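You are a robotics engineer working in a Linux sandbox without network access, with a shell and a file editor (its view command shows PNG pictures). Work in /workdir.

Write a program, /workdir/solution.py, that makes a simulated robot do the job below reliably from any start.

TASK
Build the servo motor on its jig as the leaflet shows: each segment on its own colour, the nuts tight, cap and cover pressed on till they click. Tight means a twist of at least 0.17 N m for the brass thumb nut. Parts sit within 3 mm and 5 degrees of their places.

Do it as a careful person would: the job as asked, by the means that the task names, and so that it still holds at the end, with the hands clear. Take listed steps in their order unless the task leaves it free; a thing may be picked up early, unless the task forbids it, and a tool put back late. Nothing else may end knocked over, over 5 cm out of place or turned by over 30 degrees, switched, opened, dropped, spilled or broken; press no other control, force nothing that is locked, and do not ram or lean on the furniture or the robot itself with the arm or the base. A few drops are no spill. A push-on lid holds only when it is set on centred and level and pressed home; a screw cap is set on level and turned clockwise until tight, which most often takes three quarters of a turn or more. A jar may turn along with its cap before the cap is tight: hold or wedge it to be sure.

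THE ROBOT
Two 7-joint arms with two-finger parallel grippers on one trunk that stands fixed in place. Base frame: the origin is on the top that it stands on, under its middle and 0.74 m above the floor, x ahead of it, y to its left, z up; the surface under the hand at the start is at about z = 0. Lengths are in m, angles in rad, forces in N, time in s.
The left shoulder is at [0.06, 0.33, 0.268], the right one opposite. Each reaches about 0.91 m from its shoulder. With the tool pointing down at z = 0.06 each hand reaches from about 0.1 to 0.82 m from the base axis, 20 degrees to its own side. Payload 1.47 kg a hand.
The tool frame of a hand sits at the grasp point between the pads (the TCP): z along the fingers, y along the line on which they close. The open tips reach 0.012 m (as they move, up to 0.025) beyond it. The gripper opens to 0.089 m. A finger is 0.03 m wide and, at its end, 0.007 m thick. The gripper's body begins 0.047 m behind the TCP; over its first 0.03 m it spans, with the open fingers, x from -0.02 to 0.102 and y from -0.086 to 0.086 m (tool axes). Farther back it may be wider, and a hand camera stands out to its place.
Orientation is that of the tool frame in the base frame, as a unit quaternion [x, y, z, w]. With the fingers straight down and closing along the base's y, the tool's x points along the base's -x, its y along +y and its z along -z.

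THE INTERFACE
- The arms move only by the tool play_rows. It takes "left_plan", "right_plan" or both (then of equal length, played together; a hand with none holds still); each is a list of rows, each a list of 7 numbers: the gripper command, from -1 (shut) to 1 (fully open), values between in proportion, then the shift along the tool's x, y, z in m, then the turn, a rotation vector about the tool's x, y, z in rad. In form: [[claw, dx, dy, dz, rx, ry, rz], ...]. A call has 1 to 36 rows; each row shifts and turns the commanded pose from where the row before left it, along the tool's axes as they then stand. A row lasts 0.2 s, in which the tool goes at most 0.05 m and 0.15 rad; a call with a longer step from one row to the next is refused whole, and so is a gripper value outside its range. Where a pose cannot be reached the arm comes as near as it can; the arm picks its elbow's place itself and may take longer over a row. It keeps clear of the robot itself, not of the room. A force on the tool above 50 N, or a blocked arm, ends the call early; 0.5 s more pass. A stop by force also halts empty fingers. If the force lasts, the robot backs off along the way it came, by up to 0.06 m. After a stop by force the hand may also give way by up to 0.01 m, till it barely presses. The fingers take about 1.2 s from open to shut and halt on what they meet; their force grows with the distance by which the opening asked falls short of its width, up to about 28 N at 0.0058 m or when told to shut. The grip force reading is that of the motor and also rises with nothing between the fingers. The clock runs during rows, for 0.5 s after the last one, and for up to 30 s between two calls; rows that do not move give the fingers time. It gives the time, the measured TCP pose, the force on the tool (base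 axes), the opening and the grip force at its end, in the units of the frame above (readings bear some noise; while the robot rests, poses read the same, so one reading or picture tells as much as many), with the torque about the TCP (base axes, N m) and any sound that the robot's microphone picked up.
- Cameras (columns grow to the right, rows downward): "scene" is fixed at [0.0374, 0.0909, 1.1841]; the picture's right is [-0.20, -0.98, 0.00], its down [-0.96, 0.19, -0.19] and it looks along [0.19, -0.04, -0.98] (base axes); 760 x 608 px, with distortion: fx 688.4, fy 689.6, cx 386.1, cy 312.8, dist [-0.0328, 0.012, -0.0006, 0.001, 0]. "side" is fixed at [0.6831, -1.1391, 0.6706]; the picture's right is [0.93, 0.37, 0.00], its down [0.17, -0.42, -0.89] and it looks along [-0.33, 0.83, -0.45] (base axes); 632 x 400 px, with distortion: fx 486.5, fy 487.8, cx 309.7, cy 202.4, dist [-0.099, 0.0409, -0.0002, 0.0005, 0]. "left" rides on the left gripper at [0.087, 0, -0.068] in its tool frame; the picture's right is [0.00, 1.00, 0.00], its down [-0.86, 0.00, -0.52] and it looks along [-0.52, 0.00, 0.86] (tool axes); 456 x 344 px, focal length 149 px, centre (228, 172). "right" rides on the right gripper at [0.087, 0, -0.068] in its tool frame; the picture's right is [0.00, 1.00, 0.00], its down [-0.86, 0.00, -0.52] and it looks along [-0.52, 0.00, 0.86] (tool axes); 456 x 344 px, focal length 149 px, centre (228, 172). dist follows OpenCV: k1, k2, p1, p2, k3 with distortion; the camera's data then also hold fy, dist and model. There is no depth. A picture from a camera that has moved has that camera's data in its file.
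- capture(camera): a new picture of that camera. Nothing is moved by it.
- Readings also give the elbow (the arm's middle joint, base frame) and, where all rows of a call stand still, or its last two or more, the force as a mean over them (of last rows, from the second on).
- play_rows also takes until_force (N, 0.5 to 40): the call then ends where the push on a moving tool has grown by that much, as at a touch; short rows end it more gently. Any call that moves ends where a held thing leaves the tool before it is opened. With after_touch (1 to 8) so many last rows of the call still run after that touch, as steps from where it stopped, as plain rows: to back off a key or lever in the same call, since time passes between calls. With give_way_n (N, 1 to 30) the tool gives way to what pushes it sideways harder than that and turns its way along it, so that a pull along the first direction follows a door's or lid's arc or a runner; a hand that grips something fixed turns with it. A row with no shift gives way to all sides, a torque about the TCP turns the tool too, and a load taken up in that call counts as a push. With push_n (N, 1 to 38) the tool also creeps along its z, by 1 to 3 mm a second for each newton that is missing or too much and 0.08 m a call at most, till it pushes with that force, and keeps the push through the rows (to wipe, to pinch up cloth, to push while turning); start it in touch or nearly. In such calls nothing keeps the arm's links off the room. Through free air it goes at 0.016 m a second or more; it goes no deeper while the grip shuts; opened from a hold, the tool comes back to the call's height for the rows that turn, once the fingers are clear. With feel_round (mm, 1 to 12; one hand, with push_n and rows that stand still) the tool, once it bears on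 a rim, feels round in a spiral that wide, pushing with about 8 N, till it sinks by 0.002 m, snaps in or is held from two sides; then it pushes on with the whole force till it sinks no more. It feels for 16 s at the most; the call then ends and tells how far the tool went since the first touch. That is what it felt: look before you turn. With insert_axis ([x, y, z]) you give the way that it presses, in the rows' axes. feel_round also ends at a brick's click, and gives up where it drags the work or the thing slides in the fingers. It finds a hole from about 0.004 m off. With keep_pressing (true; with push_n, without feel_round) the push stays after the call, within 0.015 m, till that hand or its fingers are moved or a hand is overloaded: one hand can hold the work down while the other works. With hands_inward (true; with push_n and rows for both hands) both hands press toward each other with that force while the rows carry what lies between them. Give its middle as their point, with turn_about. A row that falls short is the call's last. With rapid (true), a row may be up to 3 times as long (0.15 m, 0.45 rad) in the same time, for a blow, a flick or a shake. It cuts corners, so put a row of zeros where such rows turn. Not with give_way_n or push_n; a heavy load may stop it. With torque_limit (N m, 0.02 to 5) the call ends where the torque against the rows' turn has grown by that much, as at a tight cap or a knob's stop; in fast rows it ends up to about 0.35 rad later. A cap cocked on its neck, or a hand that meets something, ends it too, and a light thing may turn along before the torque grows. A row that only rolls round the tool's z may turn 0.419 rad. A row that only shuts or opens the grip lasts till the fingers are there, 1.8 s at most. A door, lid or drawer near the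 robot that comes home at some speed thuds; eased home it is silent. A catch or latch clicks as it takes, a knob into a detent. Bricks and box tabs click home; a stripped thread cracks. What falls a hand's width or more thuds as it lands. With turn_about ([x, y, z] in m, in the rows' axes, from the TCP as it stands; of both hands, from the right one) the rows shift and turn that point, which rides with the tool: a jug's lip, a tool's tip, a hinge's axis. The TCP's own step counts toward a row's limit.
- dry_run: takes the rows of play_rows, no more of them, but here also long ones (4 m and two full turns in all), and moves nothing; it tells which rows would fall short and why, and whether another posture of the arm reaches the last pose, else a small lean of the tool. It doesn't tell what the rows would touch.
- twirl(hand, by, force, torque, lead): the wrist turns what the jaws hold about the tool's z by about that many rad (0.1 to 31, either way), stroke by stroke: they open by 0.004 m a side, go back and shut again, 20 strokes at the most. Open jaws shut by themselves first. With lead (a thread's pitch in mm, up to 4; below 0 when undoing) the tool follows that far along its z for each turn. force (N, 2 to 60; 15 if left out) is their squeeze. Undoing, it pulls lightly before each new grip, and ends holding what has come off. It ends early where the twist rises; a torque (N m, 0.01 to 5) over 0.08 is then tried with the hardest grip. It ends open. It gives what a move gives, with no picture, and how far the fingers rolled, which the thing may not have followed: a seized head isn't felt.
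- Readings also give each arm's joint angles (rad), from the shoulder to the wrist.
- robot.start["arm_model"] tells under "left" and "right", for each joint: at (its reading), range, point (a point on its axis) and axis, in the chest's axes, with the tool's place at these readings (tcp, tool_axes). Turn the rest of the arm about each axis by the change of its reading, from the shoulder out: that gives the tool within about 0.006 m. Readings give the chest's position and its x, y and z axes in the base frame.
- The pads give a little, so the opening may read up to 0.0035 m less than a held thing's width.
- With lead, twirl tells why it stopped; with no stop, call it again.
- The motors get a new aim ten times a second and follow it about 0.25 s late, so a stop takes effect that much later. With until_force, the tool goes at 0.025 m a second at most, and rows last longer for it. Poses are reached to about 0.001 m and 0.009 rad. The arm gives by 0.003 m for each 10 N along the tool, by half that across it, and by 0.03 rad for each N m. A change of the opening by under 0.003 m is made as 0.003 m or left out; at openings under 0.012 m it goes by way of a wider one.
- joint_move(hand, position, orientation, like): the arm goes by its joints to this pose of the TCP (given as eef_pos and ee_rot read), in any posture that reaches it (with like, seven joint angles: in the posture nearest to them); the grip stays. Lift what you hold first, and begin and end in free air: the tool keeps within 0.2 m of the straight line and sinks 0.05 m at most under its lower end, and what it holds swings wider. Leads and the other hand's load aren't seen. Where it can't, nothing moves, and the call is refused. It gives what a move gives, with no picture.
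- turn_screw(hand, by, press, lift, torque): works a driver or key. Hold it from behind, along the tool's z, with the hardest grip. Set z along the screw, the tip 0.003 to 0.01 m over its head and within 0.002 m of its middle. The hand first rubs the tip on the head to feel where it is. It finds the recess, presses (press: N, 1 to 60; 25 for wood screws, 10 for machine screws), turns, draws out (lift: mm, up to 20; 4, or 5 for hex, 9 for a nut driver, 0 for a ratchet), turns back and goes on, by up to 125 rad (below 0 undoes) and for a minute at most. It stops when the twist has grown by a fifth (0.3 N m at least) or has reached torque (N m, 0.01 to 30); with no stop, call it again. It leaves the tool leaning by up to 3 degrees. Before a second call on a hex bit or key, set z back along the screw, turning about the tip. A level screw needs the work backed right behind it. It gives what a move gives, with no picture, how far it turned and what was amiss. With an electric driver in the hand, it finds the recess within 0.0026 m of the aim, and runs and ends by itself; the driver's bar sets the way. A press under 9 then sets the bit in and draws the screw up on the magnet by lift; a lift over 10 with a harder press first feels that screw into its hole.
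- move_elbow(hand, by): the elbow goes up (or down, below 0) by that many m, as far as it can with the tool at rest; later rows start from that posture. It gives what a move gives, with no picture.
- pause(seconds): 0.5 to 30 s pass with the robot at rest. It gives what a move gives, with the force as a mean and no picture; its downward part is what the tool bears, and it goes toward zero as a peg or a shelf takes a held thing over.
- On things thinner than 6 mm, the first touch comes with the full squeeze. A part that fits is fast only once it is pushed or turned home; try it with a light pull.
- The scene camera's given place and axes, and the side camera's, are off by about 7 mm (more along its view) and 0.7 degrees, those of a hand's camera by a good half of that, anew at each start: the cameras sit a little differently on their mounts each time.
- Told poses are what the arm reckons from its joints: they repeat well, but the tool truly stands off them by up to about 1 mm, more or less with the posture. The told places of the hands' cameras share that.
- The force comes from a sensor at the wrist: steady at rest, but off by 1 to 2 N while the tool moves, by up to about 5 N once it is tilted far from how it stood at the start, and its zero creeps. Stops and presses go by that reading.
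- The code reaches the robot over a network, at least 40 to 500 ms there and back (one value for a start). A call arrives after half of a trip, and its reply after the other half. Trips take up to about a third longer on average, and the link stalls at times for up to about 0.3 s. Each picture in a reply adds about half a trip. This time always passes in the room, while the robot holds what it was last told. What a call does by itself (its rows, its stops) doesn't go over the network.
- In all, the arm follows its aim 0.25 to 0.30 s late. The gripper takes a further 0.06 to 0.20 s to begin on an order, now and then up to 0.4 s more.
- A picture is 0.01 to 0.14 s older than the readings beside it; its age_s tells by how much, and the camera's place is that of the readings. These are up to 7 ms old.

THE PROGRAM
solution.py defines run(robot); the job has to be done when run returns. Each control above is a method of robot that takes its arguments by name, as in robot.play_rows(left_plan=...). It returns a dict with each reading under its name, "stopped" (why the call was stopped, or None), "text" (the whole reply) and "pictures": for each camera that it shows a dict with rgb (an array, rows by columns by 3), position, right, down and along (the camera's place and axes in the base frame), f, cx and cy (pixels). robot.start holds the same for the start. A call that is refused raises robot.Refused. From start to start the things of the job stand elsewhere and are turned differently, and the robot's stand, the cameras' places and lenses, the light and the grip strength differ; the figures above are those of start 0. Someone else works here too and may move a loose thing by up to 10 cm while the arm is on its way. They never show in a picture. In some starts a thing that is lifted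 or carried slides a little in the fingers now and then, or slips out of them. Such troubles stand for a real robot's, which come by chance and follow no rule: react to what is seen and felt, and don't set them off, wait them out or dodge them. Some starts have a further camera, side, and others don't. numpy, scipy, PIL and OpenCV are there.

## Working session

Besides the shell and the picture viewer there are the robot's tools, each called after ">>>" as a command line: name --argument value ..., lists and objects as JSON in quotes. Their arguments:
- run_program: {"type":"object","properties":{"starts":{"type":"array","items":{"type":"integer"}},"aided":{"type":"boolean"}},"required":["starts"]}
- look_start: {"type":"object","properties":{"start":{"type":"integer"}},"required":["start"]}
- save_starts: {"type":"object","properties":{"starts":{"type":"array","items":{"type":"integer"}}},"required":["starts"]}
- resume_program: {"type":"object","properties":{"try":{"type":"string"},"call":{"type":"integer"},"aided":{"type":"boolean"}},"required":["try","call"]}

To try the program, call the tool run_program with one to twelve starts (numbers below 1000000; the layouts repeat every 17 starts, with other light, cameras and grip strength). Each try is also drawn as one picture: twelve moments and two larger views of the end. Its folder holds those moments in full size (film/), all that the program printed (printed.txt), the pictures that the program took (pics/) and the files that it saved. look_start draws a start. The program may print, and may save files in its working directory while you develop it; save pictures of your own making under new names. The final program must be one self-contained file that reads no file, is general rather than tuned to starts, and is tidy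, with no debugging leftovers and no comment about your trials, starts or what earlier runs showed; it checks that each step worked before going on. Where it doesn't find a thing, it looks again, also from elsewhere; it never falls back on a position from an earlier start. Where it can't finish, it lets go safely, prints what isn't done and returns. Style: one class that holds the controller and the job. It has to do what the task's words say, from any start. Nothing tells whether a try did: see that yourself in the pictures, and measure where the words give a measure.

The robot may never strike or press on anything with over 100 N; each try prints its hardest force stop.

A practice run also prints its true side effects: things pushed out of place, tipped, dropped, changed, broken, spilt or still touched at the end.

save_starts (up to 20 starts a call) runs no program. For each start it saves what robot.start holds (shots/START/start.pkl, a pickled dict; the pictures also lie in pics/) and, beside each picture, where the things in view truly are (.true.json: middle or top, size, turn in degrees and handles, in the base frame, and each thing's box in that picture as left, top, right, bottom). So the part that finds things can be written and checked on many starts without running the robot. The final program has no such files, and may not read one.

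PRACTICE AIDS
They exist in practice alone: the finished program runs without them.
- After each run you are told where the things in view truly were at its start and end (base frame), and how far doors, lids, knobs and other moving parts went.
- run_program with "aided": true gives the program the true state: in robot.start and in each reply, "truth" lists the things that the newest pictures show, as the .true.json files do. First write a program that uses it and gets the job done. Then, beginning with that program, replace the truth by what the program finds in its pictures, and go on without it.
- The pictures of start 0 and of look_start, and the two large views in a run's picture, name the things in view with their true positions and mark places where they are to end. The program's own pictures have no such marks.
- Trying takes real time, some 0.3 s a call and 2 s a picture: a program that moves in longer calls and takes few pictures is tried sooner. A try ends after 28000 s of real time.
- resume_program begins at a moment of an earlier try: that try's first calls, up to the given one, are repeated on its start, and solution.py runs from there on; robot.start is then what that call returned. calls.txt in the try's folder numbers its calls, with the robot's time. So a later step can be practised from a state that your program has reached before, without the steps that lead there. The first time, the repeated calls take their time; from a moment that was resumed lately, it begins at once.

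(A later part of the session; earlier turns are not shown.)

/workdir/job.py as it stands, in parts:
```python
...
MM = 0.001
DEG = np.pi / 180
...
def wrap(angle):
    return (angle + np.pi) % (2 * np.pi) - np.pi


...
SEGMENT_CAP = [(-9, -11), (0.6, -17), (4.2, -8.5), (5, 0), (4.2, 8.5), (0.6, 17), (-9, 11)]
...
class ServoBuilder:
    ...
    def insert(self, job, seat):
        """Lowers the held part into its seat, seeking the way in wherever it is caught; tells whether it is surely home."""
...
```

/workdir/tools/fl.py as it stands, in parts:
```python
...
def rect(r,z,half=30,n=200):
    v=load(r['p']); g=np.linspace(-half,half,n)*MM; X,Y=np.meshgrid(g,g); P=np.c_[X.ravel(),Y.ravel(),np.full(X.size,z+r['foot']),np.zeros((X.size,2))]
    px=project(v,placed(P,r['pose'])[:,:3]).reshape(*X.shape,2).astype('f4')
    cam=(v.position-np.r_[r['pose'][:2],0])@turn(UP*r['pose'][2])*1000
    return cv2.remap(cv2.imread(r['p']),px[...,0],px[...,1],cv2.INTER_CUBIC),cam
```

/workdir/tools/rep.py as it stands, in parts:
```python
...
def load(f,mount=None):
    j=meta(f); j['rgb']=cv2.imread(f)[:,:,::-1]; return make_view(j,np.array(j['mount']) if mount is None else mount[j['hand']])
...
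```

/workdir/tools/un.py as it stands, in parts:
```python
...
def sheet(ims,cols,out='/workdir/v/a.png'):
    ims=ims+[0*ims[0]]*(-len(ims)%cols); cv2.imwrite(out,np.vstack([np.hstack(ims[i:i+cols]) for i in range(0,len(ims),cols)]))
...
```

```bash
cd /workdir; cat tools/fl.py; cat tools/rep.py; ls -la /tmp/rows.pkl /tmp/hs.pkl; cat tools/wrapper.py; cat tools/dev.py
```

```text
"""labelled close looks at fallen parts"""
import sys; sys.path.insert(0,'/workdir/tools')
from rep import *
import os
def gather(pat='/workdir/runs/0[3-9]*/log.txt'):
    rows=[]
    for f in sorted(glob.glob(pat)):
        for l in open(f):
            m=re.match(r'## fallen ([\w ]+?) call (\d+) (\w+) \[ *([-\d.]+) +([-\d.]+) +([-\d.]+) *\] foot (\d+)  true \(array\(\[ *([-\d.]+), +([-\d.]+), +([-\d.]+)\]\), (\d+), ([-\d.]+)',l)
            if m:
                p=f'{os.path.dirname(f)}/{int(m[2]):04d}_look.png'; pose=np.array([float(m[4])*MM,float(m[5])*MM,float(m[6])*DEG]); c=np.array([float(m[8]),float(m[9]),float(m[10])])*MM
                if os.path.exists(p) and norm(pose[:2]-c[:2])<5*MM: rows.append(dict(p=p,kind=m[1],att=m[3],pose=pose,foot=int(m[7])*MM,c=c,tilt=int(m[11]),yaw=float(m[12]),run=f.split('/')[-2],call=int(m[2])))
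    return rows
def rect(r,z,half=30,n=200):
    v=load(r['p']); g=np.linspace(-half,half,n)*MM; X,Y=np.meshgrid(g,g); P=np.c_[X.ravel(),Y.ravel(),np.full(X.size,z+r['foot']),np.zeros((X.size,2))]
    px=project(v,placed(P,r['pose'])[:,:3]).reshape(*X.shape,2).astype('f4')
    cam=(v.position-np.r_[r['pose'][:2],0])@turn(UP*r['pose'][2])*1000
    return cv2.remap(cv2.imread(r['p']),px[...,0],px[...,1],cv2.INTER_CUBIC),cam
"""offline helpers on a dev run's saved pictures"""
import sys; sys.path[:0]=['/workdir','/workdir/tools']
from job import *
import job,glob,json,pickle,time,re
np.set_printoptions(precision=1,suppress=True,linewidth=200)
def meta(f): return json.load(open(f[:-3]+'json'))
def load(f,mount=None):
    j=meta(f); j['rgb']=cv2.imread(f)[:,:,::-1]; return make_view(j,np.array(j['mount']) if mount is None else mount[j['hand']])
def looks(d): return sorted(glob.glob(f'/workdir/runs/{d}/*look.png'))
def builder(d):
    """state after get_bearings, and the views it used"""
    fs=looks(d); n=int(d.split('start')[1])%17
    b=ServoBuilder(Record(start=pickle.load(open(f'/workdir/shots/{n}/start.pkl','rb')),Refused=KeyError))
    for f in fs:
        j=meta(f)
        if j['jig']: b.jig[j['hand']]=np.array(j['jig']); b.mounts[j['hand']]=np.array(j['mount'])
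    first=next(int(m[1]) for m in map(re.compile(r'## ==== STEP.* call (\d+)').match,open(f'/workdir/runs/{d}/log.txt')) if m)
    b.map_room(np.load(f'/workdir/runs/{d}/heights.npy').astype('f4'))
    return b,[load(f,b.mounts) for f in fs if int(f.split('/')[-1][:4])<=first]
def show(ps): return [(p.kind,'L'*(p.model is not SHAPES[p.kind]),(p.pose[:2]*1000).round().tolist(),round(p.foot*1000),round(p.score,2)) for p in ps]
def crop(f,xyz,r,size=160):
    v=load(f); px=project(v,np.array([xyz]))[0]; h=int(r*v.f/((np.array(xyz)-v.position)@v.axes[2]))+1
    im=cv2.copyMakeBorder(cv2.imread(f),300,300,300,300,0); x,y=(np.clip(px,-100,550)+300).astype(int)
    im=cv2.resize(im[y-h:y+h,x-h:x+h],(size,size),interpolation=cv2.INTER_CUBIC); cv2.putText(im,f.split('/')[-1][:4],(2,12),0,.4,(255,255,0),1); return im
def sheet(ims,cols,out='/workdir/v/a.png'):
    ims=ims+[0*ims[0]]*(-len(ims)%cols); cv2.imwrite(out,np.vstack([np.hstack(ims[i:i+cols]) for i in range(0,len(ims),cols)]))
-rw-r--r-- 1 agent agent  37862 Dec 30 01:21 /tmp/hs.pkl
-rw-r--r-- 1 agent agent 159094 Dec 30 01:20 /tmp/rows.pkl
import sys; sys.path.insert(0,'/workdir/tools'); import dev
def run(robot): dev.main(robot)
"""dev wrapper: logs calls and (aided) truth comparisons"""
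import sys,time,json,pickle,traceback,re
sys.path[:0]=['/workdir','/workdir/tools']
import numpy as np, cv2, shutil
shutil.copy('/workdir/job.py','job_used.py')
import job
from job import *
np.set_printoptions(precision=1,suppress=True,linewidth=220)
LIMIT=5400; T0=time.time(); LOG=open('log.txt','w',buffering=1); OUT=[]
def log(*a): print(*a,file=LOG)
def say(*a): log('##',*a); OUT.append(' '.join(map(str,a)))
job.print=say
NAME={'bearing':'bearing','yellow':'yellow segment','green':'green segment','red stator':'red segment','bus ring':'ring','housing':'housing','rotor':'rotor','shield':'shield','seal':'seal','spacer':'spacer','pulley':'pulley','nut':'nut','cover':'cover','cap':'cap'}
def kind(n): return next((v for k,v in NAME.items() if k in n),n)
def tpose(t):
    k=kind(t['name']); c=np.array(t['centre'][:2]); y=t['yaw']*DEG
    if k=='shield': y+=np.pi/2; c=c-0.0087*heading(y)
    if k=='cover': y+=np.pi/2
    return np.r_[c,y]
class Proxy:
    def __init__(s,r): s.r=r; s.start=r.start; s.Refused=r.Refused; s.n=0; s.truth=[]
    def __getattr__(s,name):
        f=getattr(s.r,name)
        def g(**k):
            s.n+=1
            if time.time()-T0>LIMIT: raise TimeoutError('dev limit')
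            try: o=f(**k)
            except s.r.Refused as e: log(s.n,name,'REFUSED',e,{a:np.round(b,3).tolist() if a!='hand' else b for a,b in k.items() if 'plan' not in a}); raise
            if name=='capture':
                t=o.get('truth',[]); s.truth=t['things'] if isinstance(t,dict) else t; s.pic=o['pictures']; log(s.n,'capture',k['camera']); return o
            if name=='dry_run': log(s.n,name,o['text']); return o
            h=k.get('hand') or ('left' if 'left_plan' in k else 'right')
            R=Rotation.from_quat(o[h+'_ee_rot']).as_matrix()
            ex=[l for l in o['text'].split('\n') if not l.startswith(('left_','right_','chest','t:','stops so','stopped','left joints','right joints','head pan'))]
            log(s.n,f"t={o['t']:.0f}",name[:5],h[0],np.array(o[h+'_eef_pos'])*1000,f"y={yaw_of(R)/DEG:.0f} w={o[h+'_grip_width']*1000:.1f} F={o[h+'_wrist_force']}",
                {a:b for a,b in k.items() if a in('until_force','push_n','feel_round','by','torque')} or '',np.round(o[h+'_joint angles'],1).tolist() if name=='joint_move' else '',f'[{time.time()-T0:.0f}]',re.sub(r'; the commanded.*|stopped in | \((left|right) hand\)','',o['stopped'] or '').replace('the force on the tool changed by as much as was asked','TOUCH'),*ex)
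            return o
        return g
class Dev(ServoBuilder):
    peek=True; n=0
    def true(s,k,near,hand=None,name=None):
        if hand:
            p=s.robot.capture(camera=hand)['pictures'][hand]
            if name: s.save(p,name,hand)
        c=[t for t in s.robot.truth if kind(t['name'])==k and (k!='nut' or name=='slip' or norm(np.array(t['centre'][:2])-near[:2])<.03)]
        return min(c,key=lambda t:norm(np.array(t['centre'][:len(near)])-near)) if c else None
    def save(s,p,name,hand):
        name=f'{s.robot.n:04d}_{name}'.replace(' ','_'); cv2.imwrite(name+'.png',p['rgb'][:,:,::-1])
        P,R=s.pose(hand); j={k:(x.tolist() if hasattr(x,'tolist') else x) for k,x in p.items() if k!='rgb'}|dict(tcp=P.tolist(),axes=R.tolist(),mount=s.mounts[hand].tolist(),hand=hand,truth=s.robot.truth,width=s.width(hand),jig=s.jig[hand].tolist() if hand in s.jig else None)
        if s.held: j|=dict(kind=s.held.part.kind,gp=s.held.grip.position.tolist(),ga=s.held.grip.axes.tolist())
        json.dump(j,open(name+'.json','w'))
    def look(s,hand):
        v=super().look(hand); s.save(s.robot.pic[hand],'look',hand); s.lastlook=s.robot.n; return v
    def get_bearings(s):
        super().get_bearings()
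        log('## jig',{h:(j*[1000,1000,1/DEG]) for h,j in s.jig.items()},{h:m*1000 for h,m in s.mounts.items()},s.colours,len(s.loose),'parts')
    def inspect(s,hand,part,yaw):
        p0=part.pose.copy()
        try: super().inspect(hand,part,yaw)
        finally:
            t=s.true(part.kind,part.pose[:2]); ly=part.model is not SHAPES[part.kind]
            if part.fallen or ly: log('## fallen',part.kind,'call',s.lastlook,'lying' if ly else 'inverted' if part.inverted else 'upright',part.pose*[1000,1000,1/DEG],'foot',round(part.foot*1000),'LOST'*bool(part.lost),'true',t and (np.array(t['centre'])*1000,t['tilt'],t['yaw']))
            elif t: log('## inspect',part.kind,hand,'shift',(part.pose-p0)[:2]*1000,'err',(part.pose-tpose(t))[:2]*1000,round(wrap(part.pose[2]-tpose(t)[2])/DEG,1) if SHAPES[part.kind].period else '',t['tilt'])
    def take_stock(s,views,region,least):
        lost={p.kind for p in s.loose if p.lost}; t=time.time(); super().take_stock(views,region,least)
        if lost: log('## stock',len(views),[(p.kind,'L'*(p.model is not SHAPES[p.kind]),(p.pose[:2]*1000).round().tolist(),round(p.foot*1000),round(p.score,2),'LOST'*bool(p.lost)) for p in s.loose if p.kind in lost],round(time.time()-t))
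    def drag(s,way):
        say('drag',way.part.kind,way.hand,round(way.cost,1)); log('##   from',way.part.pose[:2]*1000,'to',way.seat[:2]*1000); super().drag(way)
    def unhook(s,part):
        old=job.fit_lean
        def f(*a):
            r=old(*a); say('lean',part.kind,r[0]*1000,round(np.arccos(r[1][2,2])/DEG),round(r[2],2)); return r
        job.fit_lean=f
        try: super().unhook(part)
        finally: job.fit_lean=old
    def hemmed_in(s,hand,yaw):
        r=super().hemmed_in(hand,yaw); log('## hemmed',r); return r
    def tip(s,way):
        log('## tip',way.part.kind,way.hand,round(way.cost,1),s.now[way.hand+'_joint angles']); super().tip(way); log('   joints',s.now[way.hand+'_joint angles'])
    def inhand(s,tag):
        h=s.held.hand; P,R=s.pose(h); k=s.held.part.kind; g=s.held.grip
        c=P+R@((np.array([0,0,SHAPES[k].top/2])-g.position)@g.axes)
        t=s.true(k,c,h,tag+'_'+k)
        if t and s.held.part.model is SHAPES[k] and abs(g.axes[2,2])>.85:
            e=(np.r_[tpose(t)[:2],t['centre'][2]]-c)@R*1000; log('##',tag,k,'inhand err',e,'tilt',t['tilt'])
            if norm(e)>2.2 or t['tilt']>2: OUT.append(f"[{tag} {k} {e} tilt {t['tilt']}]")
    def take(s,way):
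        log('## take',way.part.kind,way.hand,'cost',round(way.cost,1),'gripcost',round(way.grip.cost,1),'seat',getattr(way,'seat',np.zeros(3))*[1000,1000,1/DEG])
        super().take(way)
        s.t_take=s.now['t']
        if s.peek and not way.part.fallen: s.inhand('grasp')
    def come_down(s,hand,position,axes,*a,**k):
        r=super().come_down(hand,position,axes,*a,**k)
        if s.peek and s.held and position[2]-s.held.grip.position[2]>.03: s.inhand('over')
        return r
    def note(s,hand,reply,aim=None):
        held=s.held
        try: return super().note(hand,reply,aim)
        except RuntimeError:
            P=s.pose(hand)[0]; say(f"SLIP {held.part.kind} after {s.now['t']-getattr(s,'t_take',0):.0f}s foot {(P[2]-held.grip.position[2])*1000:.0f} d_jig {norm(P[:2]-s.jig[hand][:2])*1000:.0f}")
            if s.peek:
                t=s.true(held.part.kind,P[:2],hand,'slip')
                if t: say('->',(np.array(t['centre'])-np.r_[P[:2],0])*1000,'tilt',t['tilt'])
            raise
    drops=(); near=False
    def carry(s,position,axes):
        h=s.held.hand
        if len(s.built) in s.drops and s.from_plate(position)<0:
            s.drops.remove(len(s.built)); s.rise(h); poses=s.route(h,position,axes); k=max(1,int(len(poses)*s.rng.uniform(.6,1)))
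            if s.near: want=s.rng.uniform(.02,.09); k=next((i+1 for i,p in enumerate(poses) if norm((p[0]-p[1]@s.held.grip.axes.T@s.held.grip.position)[:2]-s.jig[h][:2])<want),len(poses))
            for b in range(0,k,MOST_ROWS): s.follow(h,poses[b:min(k,b+MOST_ROWS)])
            held,old=s.held,s.opening[h]; s.held=None; s.set_opening(h,held.grip.width+10*MM); s.now=s.robot.pause(seconds=1); s.held=held; say('TEST DROP'); s.set_opening(h,old)
        super().carry(position,axes)
    def put_down(s,seat):
        OUT.append(f'[put down {s.held.part.kind}]'); super().put_down(seat)
    def fit(s,j):
        log('## ==== STEP',j.kind,'call',s.robot.n); 
        try: pickle.dump({k:v for k,v in s.__dict__.items() if k not in('robot','room','now','background') and not callable(v)},open(f'state_{s.robot.n:04d}.pkl','wb'))
        except Exception as e: log('nopickle',e)
        super().fit(j)
        if s.peek:
            p=s.built[-1]; t=s.true(p.kind,np.r_[p.pose[:2],p.foot],s.active,'done_'+p.kind)
            if t:
                e=(tpose(t)-p.pose)[:2]*1000; dz=(t['foot_top_z'][0]-j.foot)*1000; log('## done',j.kind,e,'dz',round(dz),'tilt',t['tilt'])
                if norm(e)>2.5 or abs(dz)>1.5 or t['tilt']>2: OUT.append(f"[done {j.kind} {e} dz {dz:.0f} tilt {t['tilt']}]")
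    def map_room(s,heights):
        super().map_room(heights); np.save('heights.npy',heights.astype('f2'))
def main(robot,body=lambda b:b.run(),peek=True):
    t=time.time(); b=Dev(Proxy(robot)); b.peek=peek and 'truth' in robot.start
    import os; n=int(os.getcwd().split('start')[-1]); b.rng=np.random.default_rng(n)
    if 6000<n<7000: b.drops=set(b.rng.choice(20,4,replace=False).tolist())
    try: body(b)
    except Exception: log(traceback.format_exc()); OUT.append('EXC '+traceback.format_exc()[-260:])
    OUT[:]=[o for o in OUT if not o.startswith(('caught','felt')) and 'slipped out' not in o]
    print(' | '.join(OUT)[-300:]); print('built',len(b.built),'calls',b.robot.n,'sim',b.now['t'],'real',round(time.time()-t))
def restore(b,d,n):
    st=pickle.load(open(f'/workdir/runs/{d}/state_{n:04d}.pkl','rb')); b.__dict__.update(st); b.map_room(np.load(f'/workdir/runs/{d}/heights.npy').astype('f4')); b.robot.n=n

def job_for(b,kind):
    if kind.endswith('segment'): return b.segment_step(b.colours.index(kind.split()[0]),[])
    return next(j for j in [FIRST_BEARING]+UP_TO_NUTS+AFTER_NUTS if j.kind==kind)
def cycle(b,j,tips=9):
    """the program's own loop, stopped when the part is ready for the jig or after so many tips"""
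    for _ in range(9):
        way=b.checked_way(j)
        if norm(way.seat[:2]-b.seat_pose(way.hand,j,0)[:2])<MM: return way
        if not way.grip.width: b.drag(way); continue
        b.take(way)
        if way.grip.then: b.tip(way); tips-=1
        b.put_down(way.seat); b.rise(way.hand)
        if not tips: return way

def flip(b,kind):
    """really turns a part upside down by two tips"""
    j=job_for(b,kind); p=b.best_way([q for q in b.loose if q.kind==kind and not q.fallen],j).part
    p.fallen=p.inverted=True; p.seen_by=None; old=job.shows_underside; job.shows_underside=lambda v,q:q.model is SHAPES[q.kind]; keep=[q for q in b.loose if q.kind==kind and q is not p]
    for q in keep: q.fallen=False
    try:
        b.do(cycle,b,j,1); job.shows_underside=old; p=next(q for q in b.loose if q.kind==kind and q.fallen)
        def ins(hand,part,yaw):
            Dev.inspect(b,hand,part,yaw)
            if kind=='nut' and part.model is not SHAPES[kind]: part.pose[2]+=np.pi
        b.inspect=ins; b.do(cycle,b,j,1)
    finally: job.shows_underside=old; b.__dict__.pop('inspect',None)
    return j
```

```bash
cd /workdir; cat src/d_robot.py
```

```text
class ServoBuilder:
    """Finds the jig and the parts, and builds the motor step by step."""

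    def __init__(self, robot):
        self.robot = robot
        self.troubles = RuntimeError, ValueError, robot.Refused
        self.now = robot.start
        chest = np.array(robot.start['chest position'])
        self.arms = {}
        for hand in SIDES:
            model = {name: np.array(value, float) for name, value in robot.start['arm_model'][hand].items()}
            self.arms[hand] = Record(at=model['at'], limits=model['range'], points=model['point'] + chest, axes=model['axis'],
                                     tcp=model['tcp'] + chest, tool=model['tool_axes'].T, shoulder=model['point'][1] + chest)
        self.aims = {hand: self.pose(hand) for hand in SIDES}
        self.opening = {hand: WIDE for hand in SIDES}
        self.mounts = {hand: np.zeros(6) for hand in SIDES}
        self.jig = {}
        self.colours = []
        self.loose = []
        self.built = []
        self.order = []
        self.done = set()
        self.shaken = False
        self.tight = False
        self.clicked = False
        self.misses = []
        self.mishaps = []
        self.target = None
        self.held = None
        self.active = None
        self.room = None
        self.background = []

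    # ------------------------------------------------------------ readings and plain moves

    def pose(self, hand):
        return np.array(self.now[hand + '_eef_pos']), Rotation.from_quat(self.now[hand + '_ee_rot']).as_matrix()

    def height(self, hand):
        return self.now[hand + '_eef_pos'][2]

    def width(self, hand):
        return self.now[hand + '_grip_width']

    def note(self, hand, reply, aim=None):
        """Takes in the reply to a move towards an aim; gives why it stopped, and raises if the part in the hand is gone."""
        self.now, stopped = reply, reply['stopped'] or ''
        self.clicked |= 'snap' in reply['text'] or 'click' in reply['text']
        if aim is None or stopped and TOUCHED not in stopped:
            aim = self.pose(hand)
        elif stopped:
            start, way = self.aims[hand][0], aim[0] - self.aims[hand][0]
            aim = start + way * ((self.pose(hand)[0] - start) @ way) / (way @ way + 1e-12), aim[1]
        self.aims[hand] = aim
        if LOOSENED in stopped:
            self.now = self.robot.pause(seconds=1.5)
        if self.held and self.width(hand) < max(self.opening[hand] + 0.4 * MM, self.held.grip.width - 5 * MM):
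            held, self.held = self.held, None
            position, axes = self.pose(hand)
            held.part.pose = np.r_[(position - axes @ held.grip.axes.T @ held.grip.position)[:2], 0]
            held.part.lost, held.part.fallen, held.part.foot = True, True, position[2] - held.grip.position[2]
            self.loose.append(held.part)
            raise RuntimeError(f'the {held.part.kind} slipped out of the fingers')
        return stopped

    def follow(self, hand, poses, **options):
        """Takes the tool through poses, one to a row; each row makes up for the rounding of the last."""
        claw, (position, axes), rows = float(np.clip(2 * self.opening[hand] / WIDE - 1, -1, 1)), self.aims[hand], []
        for point, frame in poses:
            row = np.round(np.r_[(point - position) @ axes, turn_between(axes, frame)], 4)
            rows.append([claw, *row.tolist()])
            position, axes = position + axes @ row[:3], axes @ turn(row[3:])
        reply = self.robot.play_rows(**{hand + '_plan': rows}, **options)
        return self.note(hand, reply, None if 'push_n' in options or 'out of reach' in reply['text'] else (position, axes))

    def glide(self, hand, position, axes=None, pace=30 * MM, **options):
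        """A straight move at so much a row; gives why it stopped, if it did."""
        goal = self.aims[hand][1] if axes is None else axes
        for _ in range(8):
            here, stand = self.aims[hand]
            roll = turn_between(stand, goal)
            length = max(norm(position - here) / pace, norm(roll) / 0.12)
            shares = eased(length) if pace > 10 * MM else np.linspace(0, 1, int(length) + 2)[1:]
            poses = [(here + share * (position - here), stand @ turn(share * roll)) for share in shares[:MOST_ROWS]]
            stopped = self.follow(hand, poses, **options)
            if LOOSENED not in stopped and (stopped or len(shares) <= MOST_ROWS):
                break
        return stopped

    def set_opening(self, hand, width):
        self.opening[hand] = min(width, WIDE)
        self.glide(hand, *self.aims[hand])
        return self.width(hand)

    def move(self, hand, position, axes=None):
        """A straight move through free air; tells whether the arm reached its end."""
        stopped = self.glide(hand, position, axes)
        if stopped:
            raise RuntimeError(f'the {hand} arm was stopped: {stopped}')
        return norm(self.pose(hand)[0] - position) < 4 * MM

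    def lower(self, hand, z, force=4, pace=2 * MM):
        """Straight down to this height; tells whether it met something on the way."""
        here = self.aims[hand][0]
        return z < here[2] - 0.2 * MM and bool(self.glide(hand, np.r_[here[:2], z], pace=pace, until_force=force))

    # ------------------------------------------------------------ the arms' reach

    def forward(self, hand, joints):
        """The tool's position and axes at these joint angles, and how they change with each."""
        arm, about, shift, axes, points = self.arms[hand], np.eye(3), np.zeros(3), [], []
        for axis, point, change in zip(arm.axes, arm.points, joints - arm.at):
            axes.append(about @ axis)
            points.append(about @ point + shift)
            about = about @ turn(axis * change)
            shift = points[-1] - about @ point
        position = about @ arm.tcp + shift
        return position, about @ arm.tool, np.vstack([np.cross(axes, position - points).T, np.transpose(axes)])

    def solve(self, hand, position, axes, joints):
        """Joint angles for a pose, near the given ones."""
        for _ in range(25):
            here, stand, slopes = self.forward(hand, joints)
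            error = np.r_[position - here, stand @ turn_between(stand, axes)]
            if norm(error) < 2e-4:
                break
            change = slopes.T @ np.linalg.solve(slopes @ slopes.T + 1e-4 * np.eye(6), error)
            joints = np.clip(joints + change / max(1, norm(change) / 0.4), *self.arms[hand].limits.T)
        return joints

    def wrist(self, hand, position, axes):
        """The wrist's bearing, level distance and height as seen from the shoulder, for one position or an array of them."""
        x, y, z = np.moveaxis(position - WRIST_LENGTH * axes[:, 2] - self.arms[hand].shoulder, -1, 0)
        return np.arctan2(y, x), np.hypot(x, y), z

    def upright_posture(self, hand, position, axes):
        """Joint angles with the elbow straight above the line from the shoulder to the wrist."""
        bearing, out, up = self.wrist(hand, position, axes)
        upper, fore, span = norm(UPPER_ARM), norm(FOREARM), np.hypot(out - WRIST_OFFSET, up)
        lift = np.arccos(np.clip((upper ** 2 + span ** 2 - fore ** 2) / (2 * upper * span), -1, 1))
        bend = np.arccos(np.clip((upper ** 2 + fore ** 2 - span ** 2) / (2 * upper * fore), -1, 1))
        shoulder = np.arctan2(out - WRIST_OFFSET, up) - lift - np.arctan2(*UPPER_ARM)
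        elbow = np.pi - bend + np.arctan2(*UPPER_ARM) + np.arctan2(*FOREARM)
        roll = -wrap(yaw_of(axes) - bearing - np.pi)
        guess = np.array([-SIDES[hand] * bearing, shoulder, 0, elbow, 0, np.pi - shoulder - elbow, -SIDES[hand] * roll])
        return self.solve(hand, position, axes, np.clip(guess, *self.arms[hand].limits.T))

    def reaches(self, hand, position, axes):
        """Whether the upright posture takes the tool to a pose with the elbow up and all joints clear of their limits."""
        joints = self.upright_posture(hand, position, axes)
        return (norm(self.forward(hand, joints)[0] - position) < MM and abs(joints[2]) < 1 and joints[5] > 0.4
                and abs(joints[:, None] - self.arms[hand].limits).min() > 0.1)

    def strain(self, hand, position, axes, lift=50 * MM):
        """How awkward a pose is for the arm, with room to lift from it; infinite where it is out of reach."""
        bearing, out, up = self.wrist(hand, position, axes)
        far, near = np.hypot(out - WRIST_OFFSET, up + lift), np.hypot(out, up)
        roll = abs(wrap(yaw_of(axes) - bearing - np.pi))
        own = self.arms[hand].shoulder[:2]

        def distance(shoulder, point=np.zeros(3)):
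            return np.linalg.norm((position + axes @ point)[..., :2] - shoulder, axis=-1)

        inner = np.minimum(distance(own, -0.03 * UP) - 0.02, distance(own, CAMERA) - 0.03)
        across = np.min([distance(own * (1, -1), point) + slack for point, slack in ((0 * UP, 0), (-WRIST_LENGTH * UP, 0), (CAMERA, 0.045))], 0)
        beyond = (far > 0.64) | (near < 0.19) | (roll > 2.85) | (inner < 0.095) | (abs(bearing) > 2.3) | (across < 0.2)
        limits = ramp(far, 0.56, 0.64), ramp(near, 0.25, 0.19), ramp(across, 0.27, 0.2), ramp(inner, 0.115, 0.085)
        return np.where(beyond, np.inf, 3 * np.sum(np.square(limits), 0) + 0.1 * roll + 1.5 * ramp(roll, 2.4, 2.85))[()]

    def within_reach(self, hand, position, axes, z):
        """The point at this height over a position, moved in or out as far as the upright posture needs."""
        point = np.r_[position[:2], z]
        bearing, out, up = self.wrist(hand, point, axes)
        nearest, farthest = (WRIST_OFFSET + np.sqrt(max(span ** 2 - up ** 2, 0.09 ** 2)) for span in (0.15, 0.638))
        return point + heading3(bearing) * (np.clip(out, nearest, farthest) - out)

    # ------------------------------------------------------------ room to move

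    def obstacles(self, without=None, motor=True, loose=True):
        """The blocks of the robot's mast, bases and feet, the jig, the loose things and what is built so far."""
        blocks = [[(0, 0, 0, 0, 0.04, 1, 0)], [(*arm.shoulder[:2], 0, 0, 0.05, 0.15, 0) for arm in self.arms.values()],
                  [(0, 0, 0, 0, 0.055, 0.03, 0)], [(*arm.shoulder[:2], 0, 0, 0.068, 0.02, 0) for arm in self.arms.values()]]
        blocks += [blocks_at(JIG, pose) for pose in list(self.jig.values())[:motor]]
        blocks += [blocks_at(part.model, part.pose, part.foot) for part in self.loose * loose + self.built * motor
                   if part is not without and not part.lost]
        return np.vstack(blocks)

    def from_plate(self, places):
        """The level distance of each place from the jig's plate."""
        return gaps_beside(blocks_at(JIG, next(iter(self.jig.values())))[:1], places)[..., 0]

    def gap(self, points, blocks):
        """The least distance from the points to the blocks, and that to the fixed things of the room."""
        blocks = blocks[gaps_beside(blocks, points.mean(0)) < 0.25]
        to_blocks = np.maximum(gaps_beside(blocks, points), points[:, 2:] - blocks[:, 5]).min(initial=1)
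        return to_blocks, np.maximum(self.room[tuple(cell_of(points).T)], points[:, 2:] - LEVELS).min()

    def body(self, hand):
        """Points of the hand as it is now, and of what it holds, in tool axes."""
        points = hand_points(self.width(hand))
        if self.held:
            hold, outline = self.held.grip, self.held.part.model.outline[:, :3]
            foot = np.vstack([outline * (share, share, 0) for share in (1, 0.7, 0.35)]) - UP * self.held.sag
            points = np.vstack([points, (foot - hold.position) @ hold.axes])
        return points

    def awkwardness(self, hand, position, axes, width, blocks):
        """The cost of a tool pose by its reach and the room round it; infinite where it cannot be taken."""
        cost = self.strain(hand, position, axes)
        if cost == np.inf:
            return cost
        to_blocks, to_room = self.gap(position + hand_points(width) @ axes.T, blocks)
        if to_blocks < -6 * MM:
            return np.inf
        cost += 2 * sum(hand == side and norm(position - point) < 15 * MM and norm(turn_between(axes, frame)) < 0.2 for side, point, frame in self.mishaps)
        return cost + 2.5 * ramp(to_blocks, 10 * MM, 0) ** 2 + 60 * ramp(to_blocks, 1.5 * MM, -6 * MM) + 12 * ramp(to_room, 25 * MM, 0) ** 2

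    def hover(self, hand, position, axes, margin=18 * MM):
        """The lowest point straight above a position at which the hand is clear of everything."""
        points, blocks = position + self.body(hand) @ axes.T, self.obstacles()[POSTS:]
        for lift in np.arange(0, 0.2, 8 * MM):
            to_blocks, to_room = self.gap(points + UP * lift, blocks)
            if min(to_blocks, points[:, 2].min() + lift) > margin and (self.held or to_room > 5 * MM or lift > 0.11):
                break
        return position + UP * lift

    def rise(self, hand, z=None):
        """Straight up, gently at first: to this height or into free air, as far as the arm reaches there."""
        here, axes = self.aims[hand]
        z = self.hover(hand, here, axes)[2] if z is None else z
        if z > here[2] + MM:
            self.glide(hand, np.r_[here[:2], min(z, here[2] + 7 * MM)], pace=3.5 * MM)
        if z > here[2] + 8 * MM:
            self.glide(hand, np.r_[here[:2], z], pace=20 * MM)

    def travel(self, hand, position, axes):
        """From free air to free air, as low as the things on the way allow; ends as near as the arm's reach allows."""
        if self.active not in (None, hand):
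            self.park(self.active)
        self.active = hand
        (here, stand), points, blocks = self.pose(hand), self.body(hand), self.obstacles()

        def least_gap(poses):
            return min(min(self.gap(point + points @ frame.T, blocks)) for point, frame, *_ in poses)

        needed, routes = min(30 * MM, least_gap([(here, stand), (position, axes)]) - 3 * MM), []
        for z in np.arange(max(here[2], position[2]), 0.47, 25 * MM):
            first, last = self.within_reach(hand, here, stand, z), self.within_reach(hand, position, axes, z)
            begin = self.solve(hand, first, stand, np.array(self.now[hand + '_joint angles']))
            end = self.upright_posture(hand, last, axes)
            poses = [self.forward(hand, joints) for joints in np.linspace(begin, end, 8 + int(10 * norm(end - begin)))]
            poses += [(point, stand) for point in np.linspace(here, first, 5)] + [(point, axes) for point in np.linspace(last, position, 5)]
            routes.append((least_gap(poses), -z, first, last, begin, end))
            if routes[-1][0] >= needed:
                break
        _, _, first, last, begin, end = max(routes, key=lambda route: route[:2])
        if norm(first - here) > 4 * MM:
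            self.move(hand, first)
        for joints in np.linspace(begin, end, int(abs(end[0] - begin[0]) / 1.2) + 2)[1:-1]:
            self.swing(hand, *self.forward(hand, joints)[:2], joints)
        self.swing(hand, last, axes, end)
        if norm(last - position) > 0.5 * MM:
            self.move(hand, position, axes)

    def swing(self, hand, position, axes, joints):
        reply = self.robot.joint_move(hand=hand, position=position.tolist(), like=joints.tolist(),
                                      orientation=Rotation.from_matrix(axes).as_quat().tolist())
        stopped = self.note(hand, reply, (position, axes))
        if stopped and LOOSENED not in stopped:
            raise RuntimeError(f'the {hand} arm was stopped: {stopped}')

    def route(self, hand, position, axes):
        """Poses, a row apart, that take the held part to above a pose: low over the mat, round the other things, up beside the jig."""
        (here, stand), blocks, points = self.aims[hand], self.obstacles(), self.body(hand) @ axes.T
        posts, things = (tops_near(some, GRID[::2, ::2], 13 * MM) for some in (blocks[:POSTS], blocks[POSTS:]))
        everything = np.max([posts, things, ((self.room[::2, ::2] < 25 * MM) * LEVELS).max(2)], 0)
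        to_climb = np.maximum(things, ((self.room[::2, ::2] < 4 * MM) * np.minimum(LEVELS, 0.12)).max(2))

        def clear_height(places, angle, ground=everything):
            turned = points @ turn(UP * angle).T
            cells = cell_of(places[..., None, :2] + turned[:, :2]) // 2
            return (ground[cells[..., 0], cells[..., 1]] - turned[:, 2]).max(-1) + CARRY_GAP

        ends = np.array([np.r_[here[:2], wrap(yaw_of(stand) - yaw_of(axes))], np.r_[position[:2], 0]])
        first, last = cell_of(np.array([ends.min(0) - 0.16, ends.max(0) + 0.16])) // 4 * 4
        places = GRID[first[0]:last[0] + 1:4, first[1]:last[1] + 1:4]
        crowding, on_jig = ramp(gaps_beside(blocks, places).min(2), 80 * MM, 20 * MM), self.from_plate(places) < 30 * MM
        heights = np.dstack([np.maximum(clear_height(places, angle), on_jig * max(here[2], position[2])) for angle in ANY_YAW])
        strains = np.dstack([self.strain(hand, np.dstack([places, heights[..., k]]), turn(UP * angle) @ axes, 0) for k, angle in enumerate(ANY_YAW)])
        costs = 1 + crowding[..., None] + (heights - heights.min()) / (12 * MM) + np.minimum(strains, 500)
        steps = np.array([4 * CELL, 4 * CELL, ANY_YAW[1]])
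        nodes = np.round((ends - np.r_[places[0, 0], 0]) / steps).astype(int) % costs.shape
        path = cheapest_path(costs, *nodes) * steps + np.r_[places[0, 0], 0]
        path = np.vstack([ends[0], path, ends[1]])
        path[::-1, 2] = np.unwrap(path[::-1, 2])
        for _ in range(4):
            path[1:-1] = (path[:-2] + 2 * path[1:-1] + path[2:]) / 4
        z = maximum_filter(np.array([clear_height(place, place[2], to_climb) for place in path]), 5, mode='nearest')
        z[-1] = max(z[-1], position[2])
        z = grey_closing(z, 9, mode='nearest')
        on_jig = self.from_plate(path) < 30 * MM
        z = np.maximum(z, on_jig * z[on_jig].max(initial=0))
        path = np.vstack([np.r_[ends[0, :2], path[0, 2], here[2]], np.c_[path, z]])
        changes = np.diff(path, axis=0) / (22 * MM, 22 * MM, 0.13, 25 * MM)
        changes[changes[:, 3] < 0, 3] *= 4
        rows = np.r_[0, np.linalg.norm(changes, axis=1).cumsum()]
        marks = rows[-1] * eased(rows[-1])
        path = np.transpose([np.interp(marks, rows, column) for column in path.T])
        return [(np.array([x, y, z]), turn(UP * angle) @ axes) for x, y, angle, z in path]

    def carry(self, position, axes):
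        """Takes the held part to the free air above a pose; by the joints if the arm cannot follow the low route."""
        hand = self.held.hand
        self.rise(hand)
        here, stand = self.aims[hand]
        level = turn(UP * (yaw_of(stand) - yaw_of(axes))) @ axes
        if norm(turn_between(stand, level)) > 0.04:
            self.move(hand, here + UP * 30 * MM, level)
        for _ in range(2):
            poses = self.route(hand, position, axes)
            for begin in range(0, len(poses), MOST_ROWS):
                stopped = self.follow(hand, poses[begin:begin + MOST_ROWS])
                if stopped and LOOSENED not in stopped:
                    raise RuntimeError(f'the {hand} arm was stopped: {stopped}')
                if norm(self.aims[hand][0] - poses[begin:begin + MOST_ROWS][-1][0]) > 3 * MM:
                    break
            if norm(self.aims[hand][0][:2] - position[:2]) < 10 * MM and self.move(hand, np.r_[position[:2], self.aims[hand][0][2]], axes):
                return
        self.travel(hand, poses[-1][0], axes)

    def polar_pose(self, hand, radius, bearing, z):
        """A pose by its distance and outward bearing from the shoulder, with the camera looking back."""
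        bearing *= SIDES[hand]
        return np.r_[self.arms[hand].shoulder[:2] + radius * heading(bearing), z], pointing_down(bearing + np.pi)

    def park(self, hand):
        self.active = None
        self.travel(hand, *self.polar_pose(hand, 0.47, 1.1, 0.36))
        self.active = None
```

```bash
cd /workdir; cat > /tmp/s1.py <<'E'
import sys; sys.path.insert(0,'/workdir/tools')
from fl import *
rows=pickle.load(open('/tmp/rows.pkl','rb'))
S=[r for r in rows if r['kind'].endswith('segment') and r['tilt'] in (0,180)]
from collections import Counter
print(Counter((r['kind'],r['att'],r['tilt']) for r in S))
print(Counter((r['run'],r['kind']) for r in S if r['tilt']==180))
for r in [r for r in S if r['tilt']==180][::6]+[r for r in S if r['tilt']==0][::25]: print(r['run'],r['call'],r['tilt'],r['att'],r['pose']*[1000,1000,1/DEG],r['c']*1000,r['yaw'],r['foot'])
E
python3 /tmp/s1.py
```

```text
Counter({('red segment', 'upright', 0): 133, ('red segment', 'upright', 180): 49, ('green segment', 'upright', 0): 21, ('yellow segment', 'upright', 0): 18, ('green segment', 'upright', 180): 7, ('yellow segment', 'upright', 180): 5, ('red segment', 'inverted', 0): 2, ('green segment', 'inverted', 0): 2, ('yellow segment', 'inverted', 0): 2})
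Counter({('063_start6040', 'red segment'): 30, ('065_start8997', 'red segment'): 7, ('063_start6044', 'red segment'): 3, ('046_start3', 'green segment'): 2, ('051_start2050', 'red segment'): 2, ('055_start6001', 'red segment'): 2, ('056_start6021', 'red segment'): 2, ('063_start6035', 'yellow segment'): 2, ('046_start1', 'red segment'): 1, ('050_start3016', 'green segment'): 1, ('055_start6006', 'red segment'): 1, ('056_start6019', 'yellow segment'): 1, ('056_start6019', 'green segment'): 1, ('056_start6021', 'yellow segment'): 1, ('056_start6022', 'green segment'): 1, ('063_start6035', 'green segment'): 1, ('063_start6040', 'green segment'): 1, ('063_start6042', 'red segment'): 1, ('063_start6048', 'yellow segment'): 1})
046_start1 165 180 upright [ 357.2 -220.6  316.5] [ 356. -219.   26.] 137.0 0.0
055_start6001 331 180 upright [394.9 173.9 405.1] [394. 173.  26.] -135.0 0.0
056_start6021 352 180 upright [309.4  25.3 149.4] [309.  25.  26.] 150.0 0.0
063_start6040 298 180 upright [334.1 114.2  25.7] [332. 114.  26.] 25.0 0.0
063_start6040 647 180 upright [301.  182.   69.1] [300. 181.  26.] 69.0 0.0
063_start6040 754 180 upright [260.  228.3  69.1] [259. 228.  26.] 69.0 0.0
063_start6040 972 180 upright [285.3 174.4  64.5] [284. 174.  26.] 64.0 0.0
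063_start6040 3152 180 upright [273.  166.2 244.7] [272. 167.  26.] -115.0 0.0
063_start6040 3967 180 upright [326.8 131.4  70.5] [325. 131.  26.] 71.0 0.0
065_start8997 517 180 upright [311.  155.3 404.9] [308. 153.  26.] -134.0 0.0
065_start8997 603 180 upright [392.5 191.5 224.6] [393. 192.  26.] -135.0 0.0
046_start1 75 0 inverted [308.4 315.4 213.7] [308. 315.  26.] -146.0 0.0
049_start3016 117 0 upright [256.3 -79.2   5. ] [255. -80.  26.] 5.0 0.0
056_start6028 327 0 upright [392.2 339.2 278. ] [393. 340.  26.] -82.0 0.0
063_start6040 1363 0 upright [283.1 202.7 225.1] [283. 203.  26.] -135.0 0.0
063_start6040 1960 0 upright [323.  140.3 224.4] [322. 141.  26.] -136.0 0.0
063_start6040 2677 0 upright [300.6 163.3 227.5] [300. 164.  26.] -132.0 0.0
063_start6040 3592 0 upright [303.  177.7  35.4] [302. 178.  26.] 36.0 0.0
065_start8997 207 0 upright [ 519.8 -459.2  260.7] [ 520. -459.   26.] -99.0 0.0
```

```bash
cd /workdir; cat > /tmp/s2.py <<'E'
import sys; sys.path.insert(0,'/workdir/tools')
from fl import *
rows=pickle.load(open('/tmp/rows.pkl','rb'))
S=[r for r in rows if r['kind'].endswith('segment') and r['tilt'] in (0,180)]
seen=set(); F=[];U=[]
for r in S:
    k=(r['run'],r['kind'],r['tilt'])
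    if k in seen: continue
    seen.add(k); (F if r['tilt'] else U).append(r)
print(len(F),len(U))
ims=[]
for r in F[:16]+U[:8]:
    r=dict(r); 
    if abs(wrap(r['pose'][2]-r['yaw']*DEG))>1.5: r['pose']=np.r_[r['c'][:2],r['yaw']*DEG]; tag='*'
    else: tag=''
    im,cam=rect(r,51*MM,25,200)
    cv2.polylines(im,[np.int32((np.array(SEGMENT_CAP)+25)*4)],True,(255,255,255),1)
    cv2.putText(im,f"{r['tilt']}{tag} {cam.round().astype(int)}",(2,12),0,.4,(255,255,0),1); ims.append(im)
sheet(ims,8)
E
python3 /tmp/s2.py
```

```text
19 48
```

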